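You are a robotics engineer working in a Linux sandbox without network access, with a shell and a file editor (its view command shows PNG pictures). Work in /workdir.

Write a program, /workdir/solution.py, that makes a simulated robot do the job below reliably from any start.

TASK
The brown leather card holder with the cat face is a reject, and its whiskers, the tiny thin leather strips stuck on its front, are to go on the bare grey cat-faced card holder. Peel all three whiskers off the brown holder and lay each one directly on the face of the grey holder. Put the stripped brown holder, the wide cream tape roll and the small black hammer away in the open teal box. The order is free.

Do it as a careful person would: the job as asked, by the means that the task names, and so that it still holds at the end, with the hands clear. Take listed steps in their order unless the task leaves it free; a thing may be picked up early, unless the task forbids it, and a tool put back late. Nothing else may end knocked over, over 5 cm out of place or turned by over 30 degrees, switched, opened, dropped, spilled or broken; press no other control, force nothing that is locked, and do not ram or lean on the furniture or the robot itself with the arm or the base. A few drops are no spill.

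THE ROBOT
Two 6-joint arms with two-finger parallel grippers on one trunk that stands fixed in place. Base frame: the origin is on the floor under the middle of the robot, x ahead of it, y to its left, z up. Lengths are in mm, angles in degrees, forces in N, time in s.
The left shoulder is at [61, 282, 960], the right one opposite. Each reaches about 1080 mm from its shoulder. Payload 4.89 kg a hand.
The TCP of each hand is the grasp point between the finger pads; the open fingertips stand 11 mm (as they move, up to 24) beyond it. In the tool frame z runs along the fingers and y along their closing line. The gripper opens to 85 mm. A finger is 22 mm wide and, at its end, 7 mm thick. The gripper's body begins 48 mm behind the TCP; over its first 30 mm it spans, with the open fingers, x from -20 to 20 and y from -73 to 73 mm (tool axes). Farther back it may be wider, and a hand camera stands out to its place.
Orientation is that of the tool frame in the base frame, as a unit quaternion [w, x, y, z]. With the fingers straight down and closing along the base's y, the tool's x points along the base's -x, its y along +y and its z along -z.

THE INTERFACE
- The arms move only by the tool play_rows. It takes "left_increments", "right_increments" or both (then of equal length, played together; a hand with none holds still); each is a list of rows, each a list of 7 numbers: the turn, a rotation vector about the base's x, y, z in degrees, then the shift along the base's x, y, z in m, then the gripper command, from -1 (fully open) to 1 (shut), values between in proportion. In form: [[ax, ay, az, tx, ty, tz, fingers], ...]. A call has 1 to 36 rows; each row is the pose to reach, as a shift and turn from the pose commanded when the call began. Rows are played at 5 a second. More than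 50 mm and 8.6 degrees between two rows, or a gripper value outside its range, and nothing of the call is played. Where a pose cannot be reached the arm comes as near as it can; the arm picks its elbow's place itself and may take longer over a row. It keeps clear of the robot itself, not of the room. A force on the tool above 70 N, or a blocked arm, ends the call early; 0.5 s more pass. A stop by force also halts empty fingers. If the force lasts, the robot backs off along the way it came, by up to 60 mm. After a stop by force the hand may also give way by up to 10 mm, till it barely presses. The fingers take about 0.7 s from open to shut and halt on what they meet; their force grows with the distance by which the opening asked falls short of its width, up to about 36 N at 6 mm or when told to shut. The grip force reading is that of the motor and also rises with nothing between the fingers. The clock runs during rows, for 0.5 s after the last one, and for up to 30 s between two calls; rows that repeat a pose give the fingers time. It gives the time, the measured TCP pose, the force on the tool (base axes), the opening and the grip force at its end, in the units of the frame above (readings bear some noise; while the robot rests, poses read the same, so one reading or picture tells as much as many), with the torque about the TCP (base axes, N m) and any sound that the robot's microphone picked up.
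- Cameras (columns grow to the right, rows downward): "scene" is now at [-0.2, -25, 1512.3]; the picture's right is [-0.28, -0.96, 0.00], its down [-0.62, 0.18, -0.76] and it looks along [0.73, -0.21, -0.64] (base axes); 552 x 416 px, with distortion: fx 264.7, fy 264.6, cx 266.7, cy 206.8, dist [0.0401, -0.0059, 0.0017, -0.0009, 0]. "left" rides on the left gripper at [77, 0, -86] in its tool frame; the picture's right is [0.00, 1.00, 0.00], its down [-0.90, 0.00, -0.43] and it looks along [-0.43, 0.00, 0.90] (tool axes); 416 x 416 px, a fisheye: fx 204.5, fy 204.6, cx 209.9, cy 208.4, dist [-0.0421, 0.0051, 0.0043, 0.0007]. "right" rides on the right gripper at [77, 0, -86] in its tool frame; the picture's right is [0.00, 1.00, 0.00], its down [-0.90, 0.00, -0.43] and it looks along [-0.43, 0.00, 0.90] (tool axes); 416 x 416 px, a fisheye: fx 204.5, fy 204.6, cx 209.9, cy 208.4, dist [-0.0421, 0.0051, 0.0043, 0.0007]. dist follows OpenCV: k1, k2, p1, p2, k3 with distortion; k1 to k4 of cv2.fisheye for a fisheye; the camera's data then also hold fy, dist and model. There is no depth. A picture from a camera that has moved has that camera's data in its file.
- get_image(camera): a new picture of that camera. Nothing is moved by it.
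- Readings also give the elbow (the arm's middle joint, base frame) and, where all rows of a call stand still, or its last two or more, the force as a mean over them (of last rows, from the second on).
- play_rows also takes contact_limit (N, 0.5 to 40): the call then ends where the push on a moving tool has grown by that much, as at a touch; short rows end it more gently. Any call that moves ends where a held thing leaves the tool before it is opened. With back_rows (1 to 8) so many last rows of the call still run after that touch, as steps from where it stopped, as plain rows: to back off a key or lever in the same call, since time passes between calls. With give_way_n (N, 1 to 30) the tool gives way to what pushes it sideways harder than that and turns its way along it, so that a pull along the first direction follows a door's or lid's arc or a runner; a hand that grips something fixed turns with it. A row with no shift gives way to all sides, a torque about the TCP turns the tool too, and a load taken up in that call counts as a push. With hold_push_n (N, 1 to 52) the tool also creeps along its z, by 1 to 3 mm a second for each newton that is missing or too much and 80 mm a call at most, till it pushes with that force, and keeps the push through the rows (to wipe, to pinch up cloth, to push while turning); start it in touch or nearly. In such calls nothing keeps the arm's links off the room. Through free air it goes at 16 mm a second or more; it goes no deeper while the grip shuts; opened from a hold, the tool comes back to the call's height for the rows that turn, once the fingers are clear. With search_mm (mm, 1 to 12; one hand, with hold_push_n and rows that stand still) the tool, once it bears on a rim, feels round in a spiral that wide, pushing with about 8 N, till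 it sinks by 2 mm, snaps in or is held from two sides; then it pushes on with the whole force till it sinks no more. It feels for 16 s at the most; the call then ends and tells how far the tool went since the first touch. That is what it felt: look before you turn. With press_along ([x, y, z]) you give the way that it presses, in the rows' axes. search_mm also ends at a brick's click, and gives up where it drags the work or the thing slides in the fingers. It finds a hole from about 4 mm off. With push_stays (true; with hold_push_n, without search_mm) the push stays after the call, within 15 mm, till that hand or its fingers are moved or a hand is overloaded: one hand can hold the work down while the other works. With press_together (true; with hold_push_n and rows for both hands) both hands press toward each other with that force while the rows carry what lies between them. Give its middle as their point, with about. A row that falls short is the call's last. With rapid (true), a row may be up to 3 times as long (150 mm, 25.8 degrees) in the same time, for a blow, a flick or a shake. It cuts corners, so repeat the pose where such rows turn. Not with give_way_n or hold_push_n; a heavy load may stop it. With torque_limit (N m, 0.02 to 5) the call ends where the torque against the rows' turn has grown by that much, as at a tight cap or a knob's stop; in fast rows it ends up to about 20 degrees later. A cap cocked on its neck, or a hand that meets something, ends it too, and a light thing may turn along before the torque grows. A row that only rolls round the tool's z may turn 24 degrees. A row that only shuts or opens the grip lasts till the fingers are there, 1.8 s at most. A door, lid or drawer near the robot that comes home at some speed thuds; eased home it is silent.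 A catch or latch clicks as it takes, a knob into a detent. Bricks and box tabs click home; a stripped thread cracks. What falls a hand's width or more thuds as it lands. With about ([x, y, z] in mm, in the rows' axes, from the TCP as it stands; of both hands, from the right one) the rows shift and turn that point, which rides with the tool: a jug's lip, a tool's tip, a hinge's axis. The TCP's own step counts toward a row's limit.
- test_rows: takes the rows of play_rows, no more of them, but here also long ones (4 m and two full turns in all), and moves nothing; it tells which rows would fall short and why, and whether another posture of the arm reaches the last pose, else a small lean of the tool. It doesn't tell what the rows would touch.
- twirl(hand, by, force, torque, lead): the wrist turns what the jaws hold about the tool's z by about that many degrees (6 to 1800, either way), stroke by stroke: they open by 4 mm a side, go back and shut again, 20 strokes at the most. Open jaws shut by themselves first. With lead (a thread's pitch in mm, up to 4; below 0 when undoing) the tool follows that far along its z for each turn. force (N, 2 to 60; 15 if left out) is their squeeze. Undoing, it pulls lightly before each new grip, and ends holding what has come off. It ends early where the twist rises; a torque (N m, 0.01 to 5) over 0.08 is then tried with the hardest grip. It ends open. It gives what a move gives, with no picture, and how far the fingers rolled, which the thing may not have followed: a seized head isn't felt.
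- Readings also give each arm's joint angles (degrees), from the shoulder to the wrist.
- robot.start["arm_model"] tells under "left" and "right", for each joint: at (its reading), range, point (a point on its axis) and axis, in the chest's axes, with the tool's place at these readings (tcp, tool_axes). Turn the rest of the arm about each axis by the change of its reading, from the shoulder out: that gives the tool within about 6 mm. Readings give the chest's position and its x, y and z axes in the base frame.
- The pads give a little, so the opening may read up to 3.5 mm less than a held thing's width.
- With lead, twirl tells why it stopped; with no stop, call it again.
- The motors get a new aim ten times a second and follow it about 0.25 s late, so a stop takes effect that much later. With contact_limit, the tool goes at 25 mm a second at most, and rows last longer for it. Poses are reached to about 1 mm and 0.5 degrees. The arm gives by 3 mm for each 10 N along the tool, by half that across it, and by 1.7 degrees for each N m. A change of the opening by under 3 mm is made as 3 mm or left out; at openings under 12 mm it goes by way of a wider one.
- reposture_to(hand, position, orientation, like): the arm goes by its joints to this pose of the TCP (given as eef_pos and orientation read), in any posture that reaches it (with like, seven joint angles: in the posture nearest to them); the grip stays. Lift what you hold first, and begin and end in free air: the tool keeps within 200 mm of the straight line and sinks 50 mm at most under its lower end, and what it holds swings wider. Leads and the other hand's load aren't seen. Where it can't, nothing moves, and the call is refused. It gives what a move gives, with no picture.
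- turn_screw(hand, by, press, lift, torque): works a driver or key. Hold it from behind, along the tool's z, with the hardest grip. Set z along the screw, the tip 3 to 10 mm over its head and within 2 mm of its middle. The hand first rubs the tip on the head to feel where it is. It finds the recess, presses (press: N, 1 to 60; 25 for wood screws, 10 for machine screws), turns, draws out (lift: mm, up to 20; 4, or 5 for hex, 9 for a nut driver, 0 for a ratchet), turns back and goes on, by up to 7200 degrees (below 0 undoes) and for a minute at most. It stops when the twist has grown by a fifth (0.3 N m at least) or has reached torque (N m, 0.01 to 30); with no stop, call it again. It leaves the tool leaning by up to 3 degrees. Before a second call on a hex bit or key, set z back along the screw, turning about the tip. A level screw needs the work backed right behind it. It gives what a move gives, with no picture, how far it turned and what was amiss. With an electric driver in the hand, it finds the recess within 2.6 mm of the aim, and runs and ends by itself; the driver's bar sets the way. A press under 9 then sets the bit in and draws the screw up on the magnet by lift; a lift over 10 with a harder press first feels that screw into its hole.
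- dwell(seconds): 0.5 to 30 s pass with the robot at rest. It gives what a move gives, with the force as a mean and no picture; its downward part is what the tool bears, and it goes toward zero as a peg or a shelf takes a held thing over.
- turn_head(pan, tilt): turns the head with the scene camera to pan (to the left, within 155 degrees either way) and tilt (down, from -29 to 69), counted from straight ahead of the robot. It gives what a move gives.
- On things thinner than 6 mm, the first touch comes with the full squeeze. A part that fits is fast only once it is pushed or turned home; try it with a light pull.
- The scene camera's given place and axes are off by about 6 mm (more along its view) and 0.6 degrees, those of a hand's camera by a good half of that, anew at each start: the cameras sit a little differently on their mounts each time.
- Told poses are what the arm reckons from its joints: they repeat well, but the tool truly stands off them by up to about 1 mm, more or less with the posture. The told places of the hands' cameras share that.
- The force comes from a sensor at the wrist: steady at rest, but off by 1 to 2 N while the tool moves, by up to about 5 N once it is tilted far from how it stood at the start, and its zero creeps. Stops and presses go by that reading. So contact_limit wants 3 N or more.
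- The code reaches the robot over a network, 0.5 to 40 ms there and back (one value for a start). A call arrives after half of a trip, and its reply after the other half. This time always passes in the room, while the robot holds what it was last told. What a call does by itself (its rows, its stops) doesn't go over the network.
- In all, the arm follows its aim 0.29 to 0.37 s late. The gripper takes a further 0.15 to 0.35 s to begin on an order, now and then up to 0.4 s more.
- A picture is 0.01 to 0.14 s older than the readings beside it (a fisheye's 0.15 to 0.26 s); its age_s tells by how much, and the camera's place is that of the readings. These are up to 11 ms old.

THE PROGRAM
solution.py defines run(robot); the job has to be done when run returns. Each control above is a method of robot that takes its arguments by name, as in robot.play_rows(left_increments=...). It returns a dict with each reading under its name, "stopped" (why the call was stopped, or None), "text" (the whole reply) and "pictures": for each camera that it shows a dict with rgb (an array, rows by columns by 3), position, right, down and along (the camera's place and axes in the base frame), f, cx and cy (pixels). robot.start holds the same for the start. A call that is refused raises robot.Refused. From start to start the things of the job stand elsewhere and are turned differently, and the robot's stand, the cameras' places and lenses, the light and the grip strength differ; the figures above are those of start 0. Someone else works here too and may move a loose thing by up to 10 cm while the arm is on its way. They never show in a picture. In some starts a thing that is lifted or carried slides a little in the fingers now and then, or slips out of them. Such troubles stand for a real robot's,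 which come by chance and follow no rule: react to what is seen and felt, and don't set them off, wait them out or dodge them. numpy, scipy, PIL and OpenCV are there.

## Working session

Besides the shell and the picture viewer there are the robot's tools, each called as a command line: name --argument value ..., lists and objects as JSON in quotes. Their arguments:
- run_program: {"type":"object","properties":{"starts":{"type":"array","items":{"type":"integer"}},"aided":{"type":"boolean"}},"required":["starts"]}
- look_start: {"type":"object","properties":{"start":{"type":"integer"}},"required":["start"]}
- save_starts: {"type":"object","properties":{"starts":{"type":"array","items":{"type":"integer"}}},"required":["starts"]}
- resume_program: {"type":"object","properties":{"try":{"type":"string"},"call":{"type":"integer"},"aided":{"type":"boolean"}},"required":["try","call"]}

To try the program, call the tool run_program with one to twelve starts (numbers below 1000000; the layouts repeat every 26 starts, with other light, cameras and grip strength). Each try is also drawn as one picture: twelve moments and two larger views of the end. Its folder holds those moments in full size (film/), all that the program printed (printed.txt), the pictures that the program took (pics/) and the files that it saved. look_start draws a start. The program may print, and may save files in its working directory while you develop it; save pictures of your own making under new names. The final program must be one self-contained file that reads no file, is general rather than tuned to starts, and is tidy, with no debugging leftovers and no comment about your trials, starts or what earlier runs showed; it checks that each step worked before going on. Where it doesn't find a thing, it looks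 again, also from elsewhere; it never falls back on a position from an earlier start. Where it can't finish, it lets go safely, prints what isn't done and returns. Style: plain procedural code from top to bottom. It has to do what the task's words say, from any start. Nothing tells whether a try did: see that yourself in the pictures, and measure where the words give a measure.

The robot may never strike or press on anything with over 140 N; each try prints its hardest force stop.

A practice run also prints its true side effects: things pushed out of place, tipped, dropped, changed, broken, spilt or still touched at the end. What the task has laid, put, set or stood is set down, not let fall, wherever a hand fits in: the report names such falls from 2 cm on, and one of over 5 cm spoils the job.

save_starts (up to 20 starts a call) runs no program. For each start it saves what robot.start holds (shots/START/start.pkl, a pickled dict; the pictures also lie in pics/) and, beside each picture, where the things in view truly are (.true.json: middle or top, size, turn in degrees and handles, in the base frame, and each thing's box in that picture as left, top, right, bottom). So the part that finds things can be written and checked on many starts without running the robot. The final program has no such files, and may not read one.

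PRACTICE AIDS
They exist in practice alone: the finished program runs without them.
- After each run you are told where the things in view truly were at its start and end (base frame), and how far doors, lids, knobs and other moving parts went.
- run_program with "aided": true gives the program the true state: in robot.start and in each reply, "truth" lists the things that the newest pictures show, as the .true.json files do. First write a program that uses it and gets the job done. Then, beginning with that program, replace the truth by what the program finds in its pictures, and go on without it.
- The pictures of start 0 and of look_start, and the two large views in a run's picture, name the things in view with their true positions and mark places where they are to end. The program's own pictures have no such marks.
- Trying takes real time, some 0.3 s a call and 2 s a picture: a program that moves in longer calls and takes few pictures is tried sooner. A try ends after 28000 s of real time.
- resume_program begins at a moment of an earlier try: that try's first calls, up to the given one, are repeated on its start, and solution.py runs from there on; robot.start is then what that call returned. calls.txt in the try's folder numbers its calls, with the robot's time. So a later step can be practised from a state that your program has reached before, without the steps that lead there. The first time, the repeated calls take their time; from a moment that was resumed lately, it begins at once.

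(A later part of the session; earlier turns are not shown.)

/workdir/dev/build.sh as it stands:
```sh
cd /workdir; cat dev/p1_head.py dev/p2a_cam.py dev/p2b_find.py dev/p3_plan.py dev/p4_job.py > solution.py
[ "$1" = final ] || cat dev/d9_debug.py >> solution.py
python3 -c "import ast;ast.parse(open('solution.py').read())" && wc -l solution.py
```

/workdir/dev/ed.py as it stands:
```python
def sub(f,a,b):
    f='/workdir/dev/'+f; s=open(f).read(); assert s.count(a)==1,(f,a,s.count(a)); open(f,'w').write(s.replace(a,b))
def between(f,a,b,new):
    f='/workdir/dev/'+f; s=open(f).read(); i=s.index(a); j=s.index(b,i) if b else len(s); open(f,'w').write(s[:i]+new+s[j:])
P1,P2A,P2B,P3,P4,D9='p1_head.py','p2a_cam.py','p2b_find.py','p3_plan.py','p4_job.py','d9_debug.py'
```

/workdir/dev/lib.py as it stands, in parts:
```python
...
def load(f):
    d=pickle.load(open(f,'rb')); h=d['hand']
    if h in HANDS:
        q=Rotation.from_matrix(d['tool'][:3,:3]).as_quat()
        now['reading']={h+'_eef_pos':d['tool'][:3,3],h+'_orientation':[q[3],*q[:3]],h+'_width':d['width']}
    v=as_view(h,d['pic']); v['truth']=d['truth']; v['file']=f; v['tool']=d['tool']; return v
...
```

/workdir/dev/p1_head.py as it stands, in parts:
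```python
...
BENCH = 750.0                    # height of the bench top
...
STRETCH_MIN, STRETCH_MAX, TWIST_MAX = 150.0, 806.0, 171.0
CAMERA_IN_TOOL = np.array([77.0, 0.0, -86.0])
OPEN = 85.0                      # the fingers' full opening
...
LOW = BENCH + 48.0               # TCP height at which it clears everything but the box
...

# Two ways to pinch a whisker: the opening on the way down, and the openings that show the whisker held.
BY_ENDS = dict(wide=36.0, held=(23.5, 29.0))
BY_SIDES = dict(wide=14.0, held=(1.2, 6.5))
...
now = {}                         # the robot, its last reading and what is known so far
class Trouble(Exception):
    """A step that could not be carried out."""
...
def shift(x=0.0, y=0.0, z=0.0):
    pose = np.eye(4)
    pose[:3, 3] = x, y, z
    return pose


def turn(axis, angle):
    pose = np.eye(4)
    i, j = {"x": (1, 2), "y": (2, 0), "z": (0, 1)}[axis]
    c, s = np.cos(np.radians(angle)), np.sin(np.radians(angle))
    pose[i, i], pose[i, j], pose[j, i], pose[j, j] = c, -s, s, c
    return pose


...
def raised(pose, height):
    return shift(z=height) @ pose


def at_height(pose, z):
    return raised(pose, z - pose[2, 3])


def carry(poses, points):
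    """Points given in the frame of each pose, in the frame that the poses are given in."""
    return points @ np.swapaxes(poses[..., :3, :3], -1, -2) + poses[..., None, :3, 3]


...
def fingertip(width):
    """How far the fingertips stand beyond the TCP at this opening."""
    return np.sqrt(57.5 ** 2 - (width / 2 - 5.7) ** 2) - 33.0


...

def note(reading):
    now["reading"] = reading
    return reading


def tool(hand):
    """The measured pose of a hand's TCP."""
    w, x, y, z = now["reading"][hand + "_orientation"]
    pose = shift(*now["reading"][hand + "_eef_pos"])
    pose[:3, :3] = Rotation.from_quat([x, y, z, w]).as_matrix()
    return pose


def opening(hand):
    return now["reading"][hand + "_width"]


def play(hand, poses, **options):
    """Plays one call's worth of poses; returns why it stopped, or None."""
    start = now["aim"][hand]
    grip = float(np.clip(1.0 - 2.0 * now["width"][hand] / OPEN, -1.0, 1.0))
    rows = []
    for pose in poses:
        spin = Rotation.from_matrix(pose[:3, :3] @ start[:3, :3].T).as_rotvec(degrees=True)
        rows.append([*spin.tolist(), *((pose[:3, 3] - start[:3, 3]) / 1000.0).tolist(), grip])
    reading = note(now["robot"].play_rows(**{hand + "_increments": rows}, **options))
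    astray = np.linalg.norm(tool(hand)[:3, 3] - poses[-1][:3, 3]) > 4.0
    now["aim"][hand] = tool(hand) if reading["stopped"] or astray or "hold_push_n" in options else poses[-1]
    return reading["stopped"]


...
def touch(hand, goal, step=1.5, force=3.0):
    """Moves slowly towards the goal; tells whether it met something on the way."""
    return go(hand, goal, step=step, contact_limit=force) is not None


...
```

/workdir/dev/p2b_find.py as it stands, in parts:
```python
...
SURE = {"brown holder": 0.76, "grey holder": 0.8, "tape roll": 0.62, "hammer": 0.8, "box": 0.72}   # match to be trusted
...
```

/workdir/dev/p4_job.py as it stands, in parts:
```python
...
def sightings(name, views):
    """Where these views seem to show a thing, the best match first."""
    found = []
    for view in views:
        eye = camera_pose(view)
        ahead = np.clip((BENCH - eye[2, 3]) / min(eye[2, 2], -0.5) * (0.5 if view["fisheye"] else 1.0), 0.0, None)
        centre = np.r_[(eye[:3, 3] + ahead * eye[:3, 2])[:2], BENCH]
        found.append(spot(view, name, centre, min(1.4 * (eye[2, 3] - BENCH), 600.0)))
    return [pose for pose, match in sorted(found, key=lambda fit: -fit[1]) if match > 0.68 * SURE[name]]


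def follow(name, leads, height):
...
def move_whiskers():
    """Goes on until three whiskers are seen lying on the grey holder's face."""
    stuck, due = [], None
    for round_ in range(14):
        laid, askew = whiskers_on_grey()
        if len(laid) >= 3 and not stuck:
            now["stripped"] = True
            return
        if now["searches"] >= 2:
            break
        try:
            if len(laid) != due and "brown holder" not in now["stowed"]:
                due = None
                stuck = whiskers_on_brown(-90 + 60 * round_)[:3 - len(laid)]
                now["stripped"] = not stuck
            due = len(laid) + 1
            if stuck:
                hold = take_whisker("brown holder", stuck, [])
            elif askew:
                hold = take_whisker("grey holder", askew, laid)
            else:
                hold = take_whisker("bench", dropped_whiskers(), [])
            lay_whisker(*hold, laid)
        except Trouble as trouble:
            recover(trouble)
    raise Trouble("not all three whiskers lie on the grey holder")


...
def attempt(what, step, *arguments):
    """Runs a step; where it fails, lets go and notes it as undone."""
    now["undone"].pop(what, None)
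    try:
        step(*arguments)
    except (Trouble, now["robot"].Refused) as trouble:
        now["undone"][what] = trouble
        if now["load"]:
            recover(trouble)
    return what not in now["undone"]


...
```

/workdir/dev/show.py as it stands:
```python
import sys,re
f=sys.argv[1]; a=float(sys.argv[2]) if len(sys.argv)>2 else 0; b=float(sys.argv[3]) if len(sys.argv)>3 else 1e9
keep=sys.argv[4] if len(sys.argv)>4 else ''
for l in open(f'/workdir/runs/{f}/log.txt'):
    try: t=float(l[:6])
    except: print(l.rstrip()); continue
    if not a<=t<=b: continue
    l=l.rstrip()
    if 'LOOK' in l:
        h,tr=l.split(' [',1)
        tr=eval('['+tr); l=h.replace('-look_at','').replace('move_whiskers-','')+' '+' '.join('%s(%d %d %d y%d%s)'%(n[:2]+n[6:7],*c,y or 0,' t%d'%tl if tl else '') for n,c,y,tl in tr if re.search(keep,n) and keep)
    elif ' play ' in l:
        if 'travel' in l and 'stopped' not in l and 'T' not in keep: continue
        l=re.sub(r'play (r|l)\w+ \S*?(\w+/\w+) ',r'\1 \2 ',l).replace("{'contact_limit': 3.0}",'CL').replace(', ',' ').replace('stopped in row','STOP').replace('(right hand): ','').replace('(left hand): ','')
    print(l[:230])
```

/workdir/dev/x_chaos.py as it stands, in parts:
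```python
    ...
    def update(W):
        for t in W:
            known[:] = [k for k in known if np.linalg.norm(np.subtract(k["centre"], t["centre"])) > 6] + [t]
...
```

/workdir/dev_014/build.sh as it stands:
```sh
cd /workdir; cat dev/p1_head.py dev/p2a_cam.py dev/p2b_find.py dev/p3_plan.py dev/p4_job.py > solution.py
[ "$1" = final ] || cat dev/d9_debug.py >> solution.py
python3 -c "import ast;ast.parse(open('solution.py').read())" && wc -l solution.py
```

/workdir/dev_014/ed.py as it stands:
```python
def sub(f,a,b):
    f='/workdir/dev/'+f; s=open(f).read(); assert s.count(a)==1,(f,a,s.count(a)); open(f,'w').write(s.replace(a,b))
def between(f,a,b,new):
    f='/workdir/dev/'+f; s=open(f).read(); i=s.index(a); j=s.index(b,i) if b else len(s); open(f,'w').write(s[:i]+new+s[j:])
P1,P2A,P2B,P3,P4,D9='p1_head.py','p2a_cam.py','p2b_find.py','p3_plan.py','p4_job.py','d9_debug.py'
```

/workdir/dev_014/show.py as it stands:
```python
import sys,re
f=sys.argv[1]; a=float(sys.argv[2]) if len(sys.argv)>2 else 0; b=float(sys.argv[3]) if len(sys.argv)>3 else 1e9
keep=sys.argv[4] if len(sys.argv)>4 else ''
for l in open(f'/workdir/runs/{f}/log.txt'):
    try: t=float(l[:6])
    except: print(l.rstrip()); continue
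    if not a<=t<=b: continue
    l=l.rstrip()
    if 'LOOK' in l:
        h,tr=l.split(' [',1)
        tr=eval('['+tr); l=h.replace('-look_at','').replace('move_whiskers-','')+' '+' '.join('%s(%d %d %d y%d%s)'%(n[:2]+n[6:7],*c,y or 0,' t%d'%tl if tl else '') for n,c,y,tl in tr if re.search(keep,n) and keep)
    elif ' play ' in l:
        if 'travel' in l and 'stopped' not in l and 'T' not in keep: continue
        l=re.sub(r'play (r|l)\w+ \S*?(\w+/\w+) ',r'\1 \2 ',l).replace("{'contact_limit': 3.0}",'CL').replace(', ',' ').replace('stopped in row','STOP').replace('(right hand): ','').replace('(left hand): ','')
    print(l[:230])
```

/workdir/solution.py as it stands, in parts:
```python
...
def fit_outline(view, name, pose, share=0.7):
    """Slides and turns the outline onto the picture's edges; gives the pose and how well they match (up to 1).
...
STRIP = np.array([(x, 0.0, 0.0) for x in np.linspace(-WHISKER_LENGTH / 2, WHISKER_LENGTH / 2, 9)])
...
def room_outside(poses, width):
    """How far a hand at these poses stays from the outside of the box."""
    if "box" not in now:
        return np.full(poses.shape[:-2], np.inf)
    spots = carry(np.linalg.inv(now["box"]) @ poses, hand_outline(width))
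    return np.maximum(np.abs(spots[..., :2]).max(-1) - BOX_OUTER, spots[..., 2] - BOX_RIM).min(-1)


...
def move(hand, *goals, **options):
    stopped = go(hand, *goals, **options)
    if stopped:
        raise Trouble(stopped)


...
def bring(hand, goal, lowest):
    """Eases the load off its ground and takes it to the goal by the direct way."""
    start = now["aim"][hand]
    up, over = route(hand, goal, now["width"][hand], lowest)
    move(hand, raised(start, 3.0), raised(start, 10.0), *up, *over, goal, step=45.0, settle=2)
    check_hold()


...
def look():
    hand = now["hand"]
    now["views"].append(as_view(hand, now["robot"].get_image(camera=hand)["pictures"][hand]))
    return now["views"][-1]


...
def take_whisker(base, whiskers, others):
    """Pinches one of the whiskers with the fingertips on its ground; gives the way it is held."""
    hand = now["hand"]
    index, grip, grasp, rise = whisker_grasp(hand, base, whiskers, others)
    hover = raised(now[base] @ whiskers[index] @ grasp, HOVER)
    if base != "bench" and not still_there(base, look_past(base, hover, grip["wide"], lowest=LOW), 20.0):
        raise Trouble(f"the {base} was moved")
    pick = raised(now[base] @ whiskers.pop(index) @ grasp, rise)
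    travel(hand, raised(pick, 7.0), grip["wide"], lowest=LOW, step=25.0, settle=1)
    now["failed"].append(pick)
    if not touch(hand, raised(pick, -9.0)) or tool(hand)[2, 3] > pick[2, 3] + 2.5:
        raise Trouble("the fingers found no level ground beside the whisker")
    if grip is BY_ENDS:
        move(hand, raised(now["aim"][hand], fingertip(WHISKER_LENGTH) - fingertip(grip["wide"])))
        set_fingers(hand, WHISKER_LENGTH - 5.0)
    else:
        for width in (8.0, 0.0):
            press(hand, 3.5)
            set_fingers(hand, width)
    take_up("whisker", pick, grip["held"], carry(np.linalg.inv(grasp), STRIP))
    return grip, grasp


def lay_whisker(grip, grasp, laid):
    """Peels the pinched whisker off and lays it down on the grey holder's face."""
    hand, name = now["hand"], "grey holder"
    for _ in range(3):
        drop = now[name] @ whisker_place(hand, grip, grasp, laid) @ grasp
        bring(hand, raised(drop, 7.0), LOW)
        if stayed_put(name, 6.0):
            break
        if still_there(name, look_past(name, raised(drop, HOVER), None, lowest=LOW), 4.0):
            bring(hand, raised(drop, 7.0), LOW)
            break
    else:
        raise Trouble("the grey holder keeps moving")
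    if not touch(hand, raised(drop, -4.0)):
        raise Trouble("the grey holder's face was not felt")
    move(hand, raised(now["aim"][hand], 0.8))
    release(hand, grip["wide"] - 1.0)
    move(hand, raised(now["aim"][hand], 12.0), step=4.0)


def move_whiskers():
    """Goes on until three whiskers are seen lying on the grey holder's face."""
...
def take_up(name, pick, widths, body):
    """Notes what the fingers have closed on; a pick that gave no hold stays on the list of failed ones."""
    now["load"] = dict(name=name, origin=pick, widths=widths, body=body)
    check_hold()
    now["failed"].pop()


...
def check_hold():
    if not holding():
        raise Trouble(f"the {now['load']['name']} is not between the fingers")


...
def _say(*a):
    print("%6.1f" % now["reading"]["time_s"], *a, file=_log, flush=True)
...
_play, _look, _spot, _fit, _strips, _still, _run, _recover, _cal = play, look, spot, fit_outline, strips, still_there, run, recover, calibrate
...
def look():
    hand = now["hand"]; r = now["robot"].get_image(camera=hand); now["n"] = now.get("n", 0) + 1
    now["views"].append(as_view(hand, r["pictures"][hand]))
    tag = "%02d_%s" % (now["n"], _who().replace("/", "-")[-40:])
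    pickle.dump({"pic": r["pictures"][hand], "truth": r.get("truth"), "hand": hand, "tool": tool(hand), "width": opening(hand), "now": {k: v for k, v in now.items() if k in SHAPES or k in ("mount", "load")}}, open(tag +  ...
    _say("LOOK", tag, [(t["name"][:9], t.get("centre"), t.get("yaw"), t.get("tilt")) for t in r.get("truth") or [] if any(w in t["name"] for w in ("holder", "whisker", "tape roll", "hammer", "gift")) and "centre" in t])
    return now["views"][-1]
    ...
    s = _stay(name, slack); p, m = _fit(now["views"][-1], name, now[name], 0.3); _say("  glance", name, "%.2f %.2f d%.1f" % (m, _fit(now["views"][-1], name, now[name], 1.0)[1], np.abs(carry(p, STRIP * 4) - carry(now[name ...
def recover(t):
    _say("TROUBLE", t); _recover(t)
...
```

```bash
cd /workdir; python3 - <<'EOF'
import pickle,glob
for r in ('019_start0','019_start12','019_start19'):
    out=[]
    for f in sorted(glob.glob(f'runs/{r}/*.pkl')):
        d=pickle.load(open(f,'rb'))
        for t in d['truth'] or []:
            if 'nose' in t['name']: out.append((f.split('/')[-1][:2],t['name'],[round(x) for x in t['centre']],t.get('tilt')))
    print(r,out)
d=pickle.load(open(sorted(glob.glob('runs/019_start0/10_*.pkl'))[0],'rb'))
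for t in d['truth']:
    if 'whisker' in t['name'] or 'nose' in t['name'] or 'holder' in t['name']: print(t)
EOF
```

```text
019_start0 [('03', 'leather nose', [714, -17, 755], 0), ('04', 'leather nose', [714, -17, 755], 0), ('04', 'brown nose', [604, 109, 755], 0), ('05', 'leather nose', [714, -17, 755], 0), ('05', 'brown nose', [604, 109, 755], 0), ('06', 'leather nose', [714, -17, 755], 0), ('06', 'brown nose', [604, 109, 755], 0), ('07', 'leather nose', [714, -17, 755], 0), ('07', 'brown nose', [604, 109, 755], 0), ('09', 'brown nose', [604, 109, 755], 0), ('09', 'leather nose', [714, -17, 755], 0), ('10', 'brown nose', [604, 109, 755], 0), ('11', 'brown nose', [604, 109, 755], 0), ('12', 'brown nose', [604, 109, 755], 0), ('12', 'leather nose', [714, -17, 755], 0), ('13', 'brown nose', [605, 109, 755], 0), ('14', 'leather nose', [714, -17, 755], 0), ('14', 'brown nose', [605, 109, 755], 0), ('15', 'brown nose', [605, 109, 755], 0), ('16', 'brown nose', [605, 109, 755], 0), ('17', 'leather nose', [714, -17, 755], 0), ('17', 'brown nose', [605, 109, 755], 0), ('18', 'leather nose', [714, -17, 755], 0), ('18', 'brown nose', [605, 109, 755], 0), ('19', 'brown nose', [605, 109, 755], 0), ('19', 'leather nose', [714, -17, 755], 0), ('20', 'leather nose', [714, -17, 755], 0), ('20', 'brown nose', [606, 108, 755], 0), ('21', 'leather nose', [714, -17, 755], 0), ('21', 'brown nose', [606, 108, 755], 0), ('23', 'brown nose', [606, 108, 755], 0), ('24', 'brown nose', [860, 12, 908], 46), ('24', 'leather nose', [714, -17, 755], 0), ('25', 'leather nose', [714, -17, 755], 0), ('26', 'brown nose', [872, 24, 759], 0), ('26', 'leather nose', [714, -17, 755], 0), ('27', 'leather nose', [714, -17, 755], 0), ('28', 'brown nose', [872, 24, 759], 0), ('28', 'leather nose', [714, -17, 755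], 0), ('29', 'leather nose', [714, -17, 755], 0), ('29', 'brown nose', [872, 24, 759], 0), ('30', 'brown nose', [872, 24, 759], 0), ('30', 'leather nose', [714, -17, 755], 0), ('31', 'brown nose', [872, 24, 759], 0), ('31', 'leather nose', [714, -17, 755], 0), ('32', 'brown nose', [872, 24, 759], 0), ('32', 'leather nose', [714, -17, 755], 0), ('33', 'brown nose', [872, 24, 759], 0), ('34', 'brown nose', [872, 24, 759], 0), ('35', 'brown nose', [872, 24, 759], 0), ('35', 'leather nose', [714, -17, 755], 0), ('36', 'brown nose', [872, 24, 759], 0), ('36', 'leather nose', [714, -17, 755], 0), ('37', 'brown nose', [872, 24, 759], 0), ('39', 'brown nose', [872, 24, 759], 0), ('39', 'leather nose', [714, -17, 755], 0), ('40', 'brown nose', [872, 24, 759], 0), ('40', 'leather nose', [714, -17, 755], 0), ('41', 'brown nose', [872, 24, 759], 0), ('41', 'leather nose', [714, -17, 755], 0), ('42', 'leather nose', [714, -17, 755], 0), ('42', 'brown nose', [872, 24, 759], 0)]
019_start12 [('03', 'leather nose', [679, 18, 755], 0), ('04', 'leather nose', [679, 18, 755], 0), ('04', 'brown nose', [569, 144, 755], 0), ('05', 'leather nose', [679, 18, 755], 0), ('06', 'leather nose', [679, 18, 755], 0), ('06', 'brown nose', [569, 144, 755], 0), ('07', 'leather nose', [679, 18, 755], 0), ('07', 'brown nose', [569, 144, 755], 0), ('09', 'brown nose', [569, 144, 755], 0), ('09', 'leather nose', [679, 18, 755], 0), ('10', 'brown nose', [569, 144, 755], 0), ('11', 'brown nose', [569, 144, 755], 0), ('12', 'brown nose', [569, 144, 755], 0), ('12', 'leather nose', [679, 18, 755], 0), ('13', 'brown nose', [570, 144, 755], 0), ('14', 'leather nose', [679, 18, 755], 0), ('14', 'brown nose', [570, 144, 755], 0), ('15', 'brown nose', [570, 144, 755], 0), ('16', 'brown nose', [570, 145, 755], 0), ('17',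 'leather nose', [679, 18, 755], 0), ('17', 'brown nose', [570, 145, 755], 0), ('18', 'brown nose', [570, 145, 755], 0), ('18', 'leather nose', [679, 18, 755], 0), ('19', 'leather nose', [679, 18, 755], 0), ('19', 'brown nose', [570, 144, 755], 0), ('20', 'leather nose', [679, 18, 755], 0), ('20', 'brown nose', [570, 144, 755], 0), ('23', 'leather nose', [679, 18, 755], 0), ('23', 'brown nose', [570, 144, 755], 0), ('24', 'brown nose', [570, 144, 755], 0), ('25', 'leather nose', [679, 18, 755], 0), ('27', 'brown nose', [570, 144, 755], 0), ('28', 'brown nose', [845, 52, 904], 42), ('30', 'leather nose', [679, 18, 755], 0), ('30', 'brown nose', [840, 57, 759], 0), ('32', 'leather nose', [679, 18, 755], 0), ('42', 'leather nose', [679, 18, 755], 0), ('45', 'leather nose', [679, 18, 755], 0), ('46', 'leather nose', [679, 18, 755], 0), ('47', 'leather nose', [679, 18, 755], 0), ('48', 'leather nose', [679, 18, 755], 0), ('49', 'leather nose', [679, 18, 755], 0), ('50', 'leather nose', [679, 18, 755], 0)]
019_start19 [('04', 'leather nose', [679, 89, 755], 0), ('04', 'brown nose', [569, 215, 755], 0), ('05', 'leather nose', [679, 89, 755], 0), ('05', 'brown nose', [569, 215, 755], 0), ('06', 'leather nose', [679, 89, 755], 0), ('06', 'brown nose', [569, 215, 755], 0), ('07', 'leather nose', [679, 89, 755], 0), ('07', 'brown nose', [569, 215, 755], 0), ('09', 'brown nose', [569, 215, 755], 0), ('10', 'brown nose', [569, 215, 755], 0), ('11', 'brown nose', [569, 215, 755], 0), ('11', 'leather nose', [679, 89, 755], 0), ('12', 'brown nose', [569, 215, 755], 0), ('12', 'leather nose', [679, 89, 755], 0), ('13', 'brown nose', [569, 215, 755], 0), ('14', 'leather nose', [679, 89, 755], 0), ('14', 'brown nose', [569, 215, 755], 0), ('15', 'brown nose', [569, 215, 755], 0), ('16', 'brown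 nose', [567, 216, 755], 0), ('17', 'leather nose', [679, 89, 755], 0), ('17', 'brown nose', [567, 216, 755], 0), ('18', 'leather nose', [679, 89, 755], 0), ('18', 'brown nose', [567, 216, 755], 0), ('19', 'brown nose', [567, 216, 755], 0), ('19', 'leather nose', [679, 89, 755], 0), ('20', 'leather nose', [679, 89, 755], 0), ('20', 'brown nose', [566, 217, 755], 0), ('21', 'leather nose', [679, 89, 755], 0), ('21', 'brown nose', [566, 217, 755], 0), ('24', 'leather nose', [679, 89, 755], 0), ('25', 'brown nose', [566, 217, 755], 0), ('26', 'leather nose', [679, 89, 755], 0), ('28', 'brown nose', [566, 217, 755], 0), ('29', 'brown nose', [846, 122, 905], 42), ('31', 'leather nose', [679, 89, 755], 0), ('31', 'brown nose', [837, 131, 759], 0), ('33', 'leather nose', [679, 89, 755], 0), ('45', 'brown nose', [837, 131, 759], 0), ('46', 'brown nose', [837, 131, 759], 0), ('46', 'leather nose', [679, 89, 755], 0), ('49', 'brown nose', [837, 131, 759], 0), ('50', 'brown nose', [837, 131, 759], 0), ('51', 'leather nose', [679, 89, 755], 0), ('51', 'brown nose', [837, 131, 759], 0)]
{'name': 'crooked brown whisker', 'centre': [615.0, 82.0, 756.0], 'size': [26.0, 5.0, 3.0], 'yaw': 3.0, 'tilt': 0, 'foot_top_z': [754.0, 758.0]}
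{'name': 'cat card holder', 'centre': [720.0, -13.0, 753.0], 'size': [102.0, 75.0, 7.0], 'yaw': -59.0, 'tilt': 0, 'foot_top_z': [750.0, 757.0]}
{'name': 'brown whisker', 'centre': [593.0, 134.0, 756.0], 'size': [26.0, 5.0, 3.0], 'yaw': -67.0, 'tilt': 0, 'foot_top_z': [754.0, 758.0]}
{'name': 'brown whisker', 'centre': [579.0, 120.0, 756.0], 'size': [26.0, 5.0, 3.0], 'yaw': 157.0, 'tilt': 0, 'foot_top_z': [754.0, 758.0]}
{'name': 'brown cat holder', 'centre': [609.0, 114.0, 753.0], 'size': [102.0, 75.0, 7.0], 'yaw': -45.0, 'tilt': 0, 'foot_top_z': [750.0, 757.0]}
{'name': 'brown nose', 'centre': [604.0, 109.0, 755.0], 'size': [9.0, 8.0, 1.0], 'yaw': -45.0, 'tilt': 0, 'foot_top_z': [754.0, 755.0]}
```

```bash
cd /workdir; cat > /tmp/e.py <<'EOF'
exec(open('dev/ed.py').read())
sub(P4,'''    take_up("whisker", pick, grip["held"], carry(np.linalg.inv(grasp), STRIP))
    return grip, grasp

''','''    take_up("whisker", pick, grip["held"], carry(np.linalg.inv(grasp), STRIP))
    if base != "bench":
        peel(base)
    return grip, grasp


def peel(base):
    """Rocks the hand over the fingertip nearer the holder's middle and lifts; checks that the holder stays behind."""
    hand = now["hand"]
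    start, width = now["aim"][hand], opening(hand)
    side = np.sign((now[base][:3, 3] - start[:3, 3]) @ start[:3, 1])
    pivot = start @ shift(0.0, side * (width / 2 + 7.5), fingertip(width))
    for angle in ROCKS:
        rocked = pivot @ turn("x", side * angle) @ np.linalg.inv(pivot) @ start
        if room_outside(rocked, width) < 2.0:
            rocked = start
        move(hand, rocked, rocked, raised(rocked, 4.0), at_height(start, LOW), settle=1)
        check_hold()
        view, lifted = look(), tool(hand) @ np.linalg.inv(start) @ now[base]
        if fit_outline(view, base, lifted, 0.3)[1] < max(fit_outline(view, base, now[base], 0.3)[1], 0.5):
            return
        touch(hand, start, step=3.0)
    raise Trouble(f"the whisker does not come off the {base}")

''')
sub(P4,'"""Peels the pinched whisker off and lays it down on the grey holder\'s face."""','"""Lays the pinched whisker down on the grey holder\'s face."""')
sub(P4,'''    move(hand, raised(start, 3.0), raised(start, 10.0), *up, *over, goal, step=45.0, settle=2)
''','''    easing = [raised(start, 3.0), raised(start, 10.0)] if start[2, 3] < LOW - 10.0 else []
    move(hand, *easing, *up, *over, goal, step=45.0, settle=2)
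''')
sub(P1,'''
# Two ways to pinch''','''ROCKS = (5.0, 9.0)               # how far the hand rocks to peel a whisker, at the first and the second try

# Two ways to pinch''')
sub(D9,'def recover(t):','''_peel = peel
def peel(base):
    hand = now["hand"]; start = now["aim"][hand]; _peel(base); v = now["views"][-1]
    _say("  peel lifted %.2f stayed %.2f" % (_fit(v, base, tool(hand) @ np.linalg.inv(start) @ now[base], 0.3)[1], _fit(v, base, now[base], 0.3)[1]))
def recover(t):''')
EOF
python3 /tmp/e.py; grep -n "ROCKS" -B2 -A2 dev/p1_head.py
cat > dev/x_peel.py <<'EOF'

def run(robot):
    global ROCKS
    ROCKS = (0.0, 5.0)
    now.clear()
    now.update(robot=robot, reading=robot.start, bench=shift(z=BENCH), mount={}, surveys={}, failed=[0], stowed=[], hand="right", load=None, views=[])
    now.update(aim={"right": tool("right")}, width={"right": 21.0})
    now["mount"]["right"] = np.array(MOUNT); now["brown holder"] = np.array(BROWN)
    take_up("whisker", tool("right"), BY_ENDS["held"], np.array([(0, -13, 22.0), (0, 13, 22.0)]))
    try: peel("brown holder")
    except Trouble as t: print(t)
    print(open("log.txt").read().replace("play right", "")[:2500])
EOF
sh dev/build.sh; python3 - <<'EOF'
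import pickle,glob
d=pickle.load(open(glob.glob('/workdir/runs/021_start42/16_*.pkl')[0],'rb'))['now']
open('/workdir/solution.py','a').write('\nMOUNT=%r\nBROWN=%r\n'%(d['mount']['right'].tolist(),d['brown holder'].tolist())+open('/workdir/dev/x_peel.py').read())
EOF
```

```text
33-HEAP = 55.0                      # how far over the box's floor a thing may come to rest on the others
34-OVER_RIM = BOX_RIM + 18.0        # the lift that takes a thing from the box's floor to above its rim
35:ROCKS = (5.0, 9.0)               # how far the hand rocks to peel a whisker, at the first and the second try
36-
37-# Two ways to pinch a whisker: the opening on the way down, and the openings that show the whisker held.
1397 solution.py
```

resume_program --try "021_start42" --call 46 --aided true

```text
start 42: the program ran to its end; ended at 100 s after 5 calls; force stops 0; side effects: whisker brown is still touched; picture: runs/024_start42/film.png
truly, at the start (base frame, mm): cat card holder middle [650.0, 58.0, 753.0], turned -59.0 degrees; brown cat holder middle [538.0, 185.0, 753.0], turned -45.0 degrees; double-sided tape roll middle [702.0, 214.0, 762.0], turned -45.0 degrees; small hammer middle [824.0, -153.0, 758.0], turned -91.0 degrees; folded faux leather middle [626.0, 444.0, 758.0], its own corners [[494.0, 364.0, 761.0], [376.0, 470.0, 754.0], [593.0, 687.0, 755.0], [590.0, 690.0, 761.0]], 59% lying open; folded leather liner sheet middle [613.0, 449.0, 759.0], its own corners [[375.0, 475.0, 758.0], [377.0, 471.0, 757.0], [593.0, 687.0, 757.0], [590.0, 690.0, 759.0]], 52% lying open; faux leather sheet middle [624.0, 448.0, 753.0], its own corners [[391.0, 479.0, 753.0], [651.0, 207.0, 753.0], [857.0, 423.0, 753.0], [596.0, 684.0, 753.0]],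 100% lying open; faux leather sheet middle [624.0, 447.0, 751.0], its own corners [[392.0, 480.0, 751.0], [651.0, 203.0, 751.0], [859.0, 421.0, 751.0], [596.0, 684.0, 751.0]], 100% lying open
truly, at the end (base frame, mm): crooked brown whisker middle [652.0, 27.0, 756.0], turned -29.0 degrees; cat card holder middle [650.0, 58.0, 753.0], turned -59.0 degrees; brown whisker middle [522.0, 205.0, 756.0], turned -66.0 degrees; brown whisker middle [509.0, 191.0, 776.0], turned 158.0 degrees; brown cat holder middle [538.0, 186.0, 753.0], turned -44.0 degrees; gift box top [803.0, 96.0, 754.0], turned -45.0 degrees; double-sided tape roll middle [702.0, 214.0, 762.0], turned -45.0 degrees; small hammer middle [824.0, -153.0, 758.0], turned -91.0 degrees; brown nose middle [533.0, 180.0, 755.0], turned -44.0 degrees; leather offcut middle [416.0, 291.0, 752.0], turned -45.0 degrees; leather sliver middle [383.0, 250.0, 750.0], turned -45.0 degrees; leather sliver middle [378.0, 257.0, 751.0], turned -45.0 degrees; leather sliver middle [411.0, 294.0, 755.0], turned -45.0 degrees; leather offcut middle [428.0, 309.0, 752.0], turned -45.0 degrees; leather sliver middle [378.0, 258.0, 750.0], turned -45.0 degrees; leather offcut middle [431.0, 320.0, 751.0], turned -45.0 degrees
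truly, parts that move: table drawer slides from 0 (shut) to 280 (open) mm: 0 at the start, 0 to 0 on the way, 0 at the end
  96.1  peel/peel 5  [505.3, 182.7, 798.5] goal [505.5, 183.1, 798.0] tilt 0 F [-0.1, -0.1, -0.2] T [0.03, -0.03, 0.02] w 26.1  
  96.1 LOOK 01_peel-peel [('crooked b', [652.0, 27.0, 756.0], -29.0, 0), ('cat card ', [650.0, 58.0, 753.0], -59.0, 0), ('brown whi', [522.0, 205.0, 777.0], -66.0, 0), ('brown whi', [508.0, 191.0, 777.0], 158.0, 0), ('brown cat', [538.0, 185.0, 774.0], -44.0, 0), ('double-si', [702.0, 214.0, 762.0], -45.0, 3), ('small ham', [824.0, -153.0, 758.0], -91.0, 0)]
  98.6  peel/peel/touch 7 {'contact_limit': 3.0} [505.2, 183.1, 777.7] goal [505.5, 183.1, 777.7] tilt 0 F [0.1, -0.4, 0.5] T [0.04, 0.03, 0.02] w 26.1 stopped in row 7 (right hand): the force on the tool changed 
 100.2  peel/peel 5  [505.8, 183.4, 798.5] goal [505.5, 183.1, 798.0] tilt 0 F [0.2, 0.0, -0.1] T [-0.02, 0.02, 0.01] w 26.1  
 100.2 LOOK 02_peel-peel [('crooked b', [652.0, 27.0, 756.0], -29.0, 0), ('cat card ', [650.0, 58.0, 753.0], -59.0, 0), ('brown whi', [522.0, 205.0, 756.0], -66.0, 0), ('brown whi', [509.0, 191.0, 776.0], 158.0, 0), ('brown cat', [538.0, 186.0, 753.0], -44.0, 0), ('double-si', [702.0, 214.0, 762.0], -45.0, 3), ('small ham', [824.0, -153.0, 758.0], -91.0, 0)]
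 100.2   peel lifted 0.61 stayed 0.86
```

```bash
cd /workdir; python3 dev/show.py 021_start24 150 190 'T' | grep -v spot | cut -c1-170 | tail -22; grep -n -i "refus" runs/021_start24/calls.txt
```

```text
 152.7 r look_at/travel 11  [866.5 101.1 863.5] goal [866.3 101.2 864.0] tilt 30 F [-0.8 -1.2 0.8] T [0.07 -0.05 0.02] w 85.1
 152.7 LOOK 28_s-whiskers_on_grey-locate-follow 
 155.9 r look_at/travel 9  [913.2 -3.6 863.4] goal [913.2 -3.1 864.0] tilt 30 F [-0.4 -0.8 0.5] T [0.05 -0.01 0.01] w 85.1
 155.9 LOOK 29_s-whiskers_on_grey-locate-follow 
 159.1 r look_at/travel 9  [962.7 -103.0 845.0] goal [962.7 -102.3 845.5] tilt 20 F [-0.5 -0.7 0.4] T [0.07 -0.05 0.02] w 85.1
 159.1 LOOK 30_s-whiskers_on_grey-locate-follow 
 162.3 r look_at/travel 9  [916.6 0.1 863.4] goal [916.9 -0.1 864.0] tilt 30 F [-0.3 -1.0 0.7] T [0.07 -0.01 0.05] w 85.1
 162.3 LOOK 31_s-whiskers_on_grey-locate-follow 
 165.5 r look_at/travel 9  [962.7 -103.0 845.5] goal [962.7 -102.5 845.5] tilt 20 F [-0.2 -0.6 0.3] T [0.06 -0.01 0.04] w 85.1
 165.5 LOOK 32_s-whiskers_on_grey-locate-follow 
 170.8 r look_at/travel 19  [424.5 -231.5 1043.4] goal [425.0 -231.3 1044.0] tilt 0 F [-0.2 0.1 -0.1] T [0.0 -0.01 0.0] w 85.1
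 170.8 LOOK 33_whiskers-whiskers_on_grey-locate 
 174.5 r look_at/travel 12  [396.9 2.4 813.6] goal [397.2 2.9 814.0] tilt 0 F [-0.1 0.3 0.3] T [-0.03 0.01 0.01] w 85.1
 174.5 LOOK 34_s-whiskers_on_grey-locate-follow 
 179.9 r look_at/travel 20  [865.9 -273.9 1058.2] goal [866.4 -273.6 1058.7] tilt 10 F [-0.2 -0.4 0.2] T [0.05 0.0 0.01] w 85.1
 179.9 LOOK 35_whiskers-whiskers_on_grey-locate 
 183.2 r look_at/travel 10  [946.0 -97.5 844.9] goal [946.0 -97.4 845.5] tilt 20 F [-0.1 -0.5 0.4] T [0.04 0.0 0.01] w 85.1
 183.2 LOOK 36_s-whiskers_on_grey-locate-follow 
 186.4 r look_at/travel 9  [916.6 -0.1 863.4] goal [916.8 0.3 864.0] tilt 30 F [-0.2 -0.5 0.2] T [0.03 -0.02 0.04] w 85.1
 186.4 LOOK 37_s-whiskers_on_grey-locate-follow 
 189.6 r look_at/travel 9  [962.6 -103.0 844.8] goal [962.8 -102.4 845.5] tilt 20 F [-0.5 -0.7 0.6] T [0.07 -0.05 0.03] w 85.1
 189.6 LOOK 38_s-whiskers_on_grey-locate-follow 
```

```bash
cd /workdir; python3 dev/show.py 021_start24 189.7 212 'T' | grep -v spot | cut -c1-200 | head -8
```

```text
 192.8 r look_at/travel 9  [917.1 -0.8 863.5] goal [916.9 -0.7 864.0] tilt 30 F [-0.3 -0.7 0.7] T [0.03 -0.01 0.02] w 85.1
 192.8 LOOK 39_s-whiskers_on_grey-locate-follow 
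 197.1 r look_at/travel 14  [648.0 193.7 1058.4] goal [647.7 194.1 1058.7] tilt 10 F [-0.6 -0.2 0.5] T [0.04 -0.04 0.01] w 85.1
 197.1 LOOK 40_whiskers-whiskers_on_grey-locate 
 201.3 r look_at/travel 20  [209.7 467.8 940.9] goal [130.5 518.4 845.5] tilt 20 F [-1.1 -0.8 0.9] T [0.05 -0.13 -0.09] w 85.1
 201.3 LOOK 41_s-whiskers_on_grey-locate-follow 
 203.5 r look_at/travel 15  [257.1 372.1 951.6] goal [465.1 -56.8 998.3] tilt 9 F [-0.8 -0.6 0.4] T [0.07 -0.07 -0.03] w 85.1
 208.5 r look_at/travel 16  [709.2 103.0 923.4] goal [710.4 102.7 924.0] tilt 0 F [-0.2 0.2 -0.1] T [-0.04 -0.02 0.01] w 85.1
```

```bash
cd /workdir; cat > /tmp/e.py <<'EOF'
exec(open('dev/ed.py').read())
sub(P1,'''    reading = note(now["robot"].play_rows(**{hand + "_increments": rows}, **options))
''','''    try:
        now["reading"] = reading = now["robot"].play_rows(**{hand + "_increments": rows}, **options)
    except now["robot"].Refused as refusal:
        raise Trouble(refusal) from refusal
''')
sub(P1,'''def note(reading):
    now["reading"] = reading
    return reading


''','')
sub(P4,'''    except (Trouble, now["robot"].Refused) as trouble:''','''    except Trouble as trouble:''')
sub(P4,'''    return [pose for pose, match in sorted(found, key=lambda fit: -fit[1]) if match > 0.68 * SURE[name]]
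''','''    return [pose for pose, match in sorted(found, key=lambda fit: -fit[1])
            if match > 0.68 * SURE[name] and pose[0, 3] > ROBOT_FRONT]
''')
sub(P1,'''CAMERA_IN_TOOL =''','''ROBOT_FRONT = 280.0              # what shows nearer than this is the robot's own stand
CAMERA_IN_TOOL =''')
EOF
python3 /tmp/e.py; grep -n "note(" dev/p*.py dev/d9*; sh dev/build.sh; python3 - <<'EOF'
import pickle
L=pickle.load(open('/workdir/dev/layouts.pk','rb'))
print(type(L), len(L))
try:
    for k,v in (L.items() if isinstance(L,dict) else enumerate(L)):
        print(k,{n:[round(x) for x in (p[:2,3] if hasattr(p,'shape') else p[:2])] for n,p in v.items() if n in ('brown','hammer')},end='; ')
except Exception as e: print(e)
EOF
```

```text
1397 solution.py
<class 'dict'> 26
0 {'brown': [609, 114], 'hammer': [910, -201]}; 1 {'brown': [538, -27], 'hammer': [850, -360]}; 2 {'brown': [574, 8], 'hammer': [823, -289]}; 3 {'brown': [361, -300], 'hammer': [286, -677]}; 4 {'brown': [609, 43], 'hammer': [944, -326]}; 5 {'brown': [645, 79], 'hammer': [941, -238]}; 6 {'brown': [645, 8], 'hammer': [986, -358]}; 7 {'brown': [609, -27], 'hammer': [876, -359]}; 8 {'brown': [538, 43], 'hammer': [823, -310]}; 9 {'brown': [538, 44], 'hammer': [819, -269]}; 10 {'brown': [538, 185], 'hammer': [802, -140]}; 11 {'brown': [645, 79], 'hammer': [963, -214]}; 12 {'brown': [574, 150], 'hammer': [835, -199]}; 13 {'brown': [574, 150], 'hammer': [876, -165]}; 14 {'brown': [503, 8], 'hammer': [804, -304]}; 15 {'brown': [609, 43], 'hammer': [891, -304]}; 16 {'brown': [538, 185], 'hammer': [824, -154]}; 17 {'brown': [538, 185], 'hammer': [818, -136]}; 18 {'brown': [574, 150], 'hammer': [891, -159]}; 19 {'brown': [574, 220], 'hammer': [892, -108]}; 20 {'brown': [715, 79], 'hammer': [1040, -286]}; 21 {'brown':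 [503, 79], 'hammer': [702, -224]}; 22 {'brown': [644, 150], 'hammer': [927, -145]}; 23 {'brown': [645, 79], 'hammer': [931, -257]}; 24 {'brown': [538, 43], 'hammer': [835, -281]}; 25 {'brown': [574, 79], 'hammer': [844, -237]}; 
```

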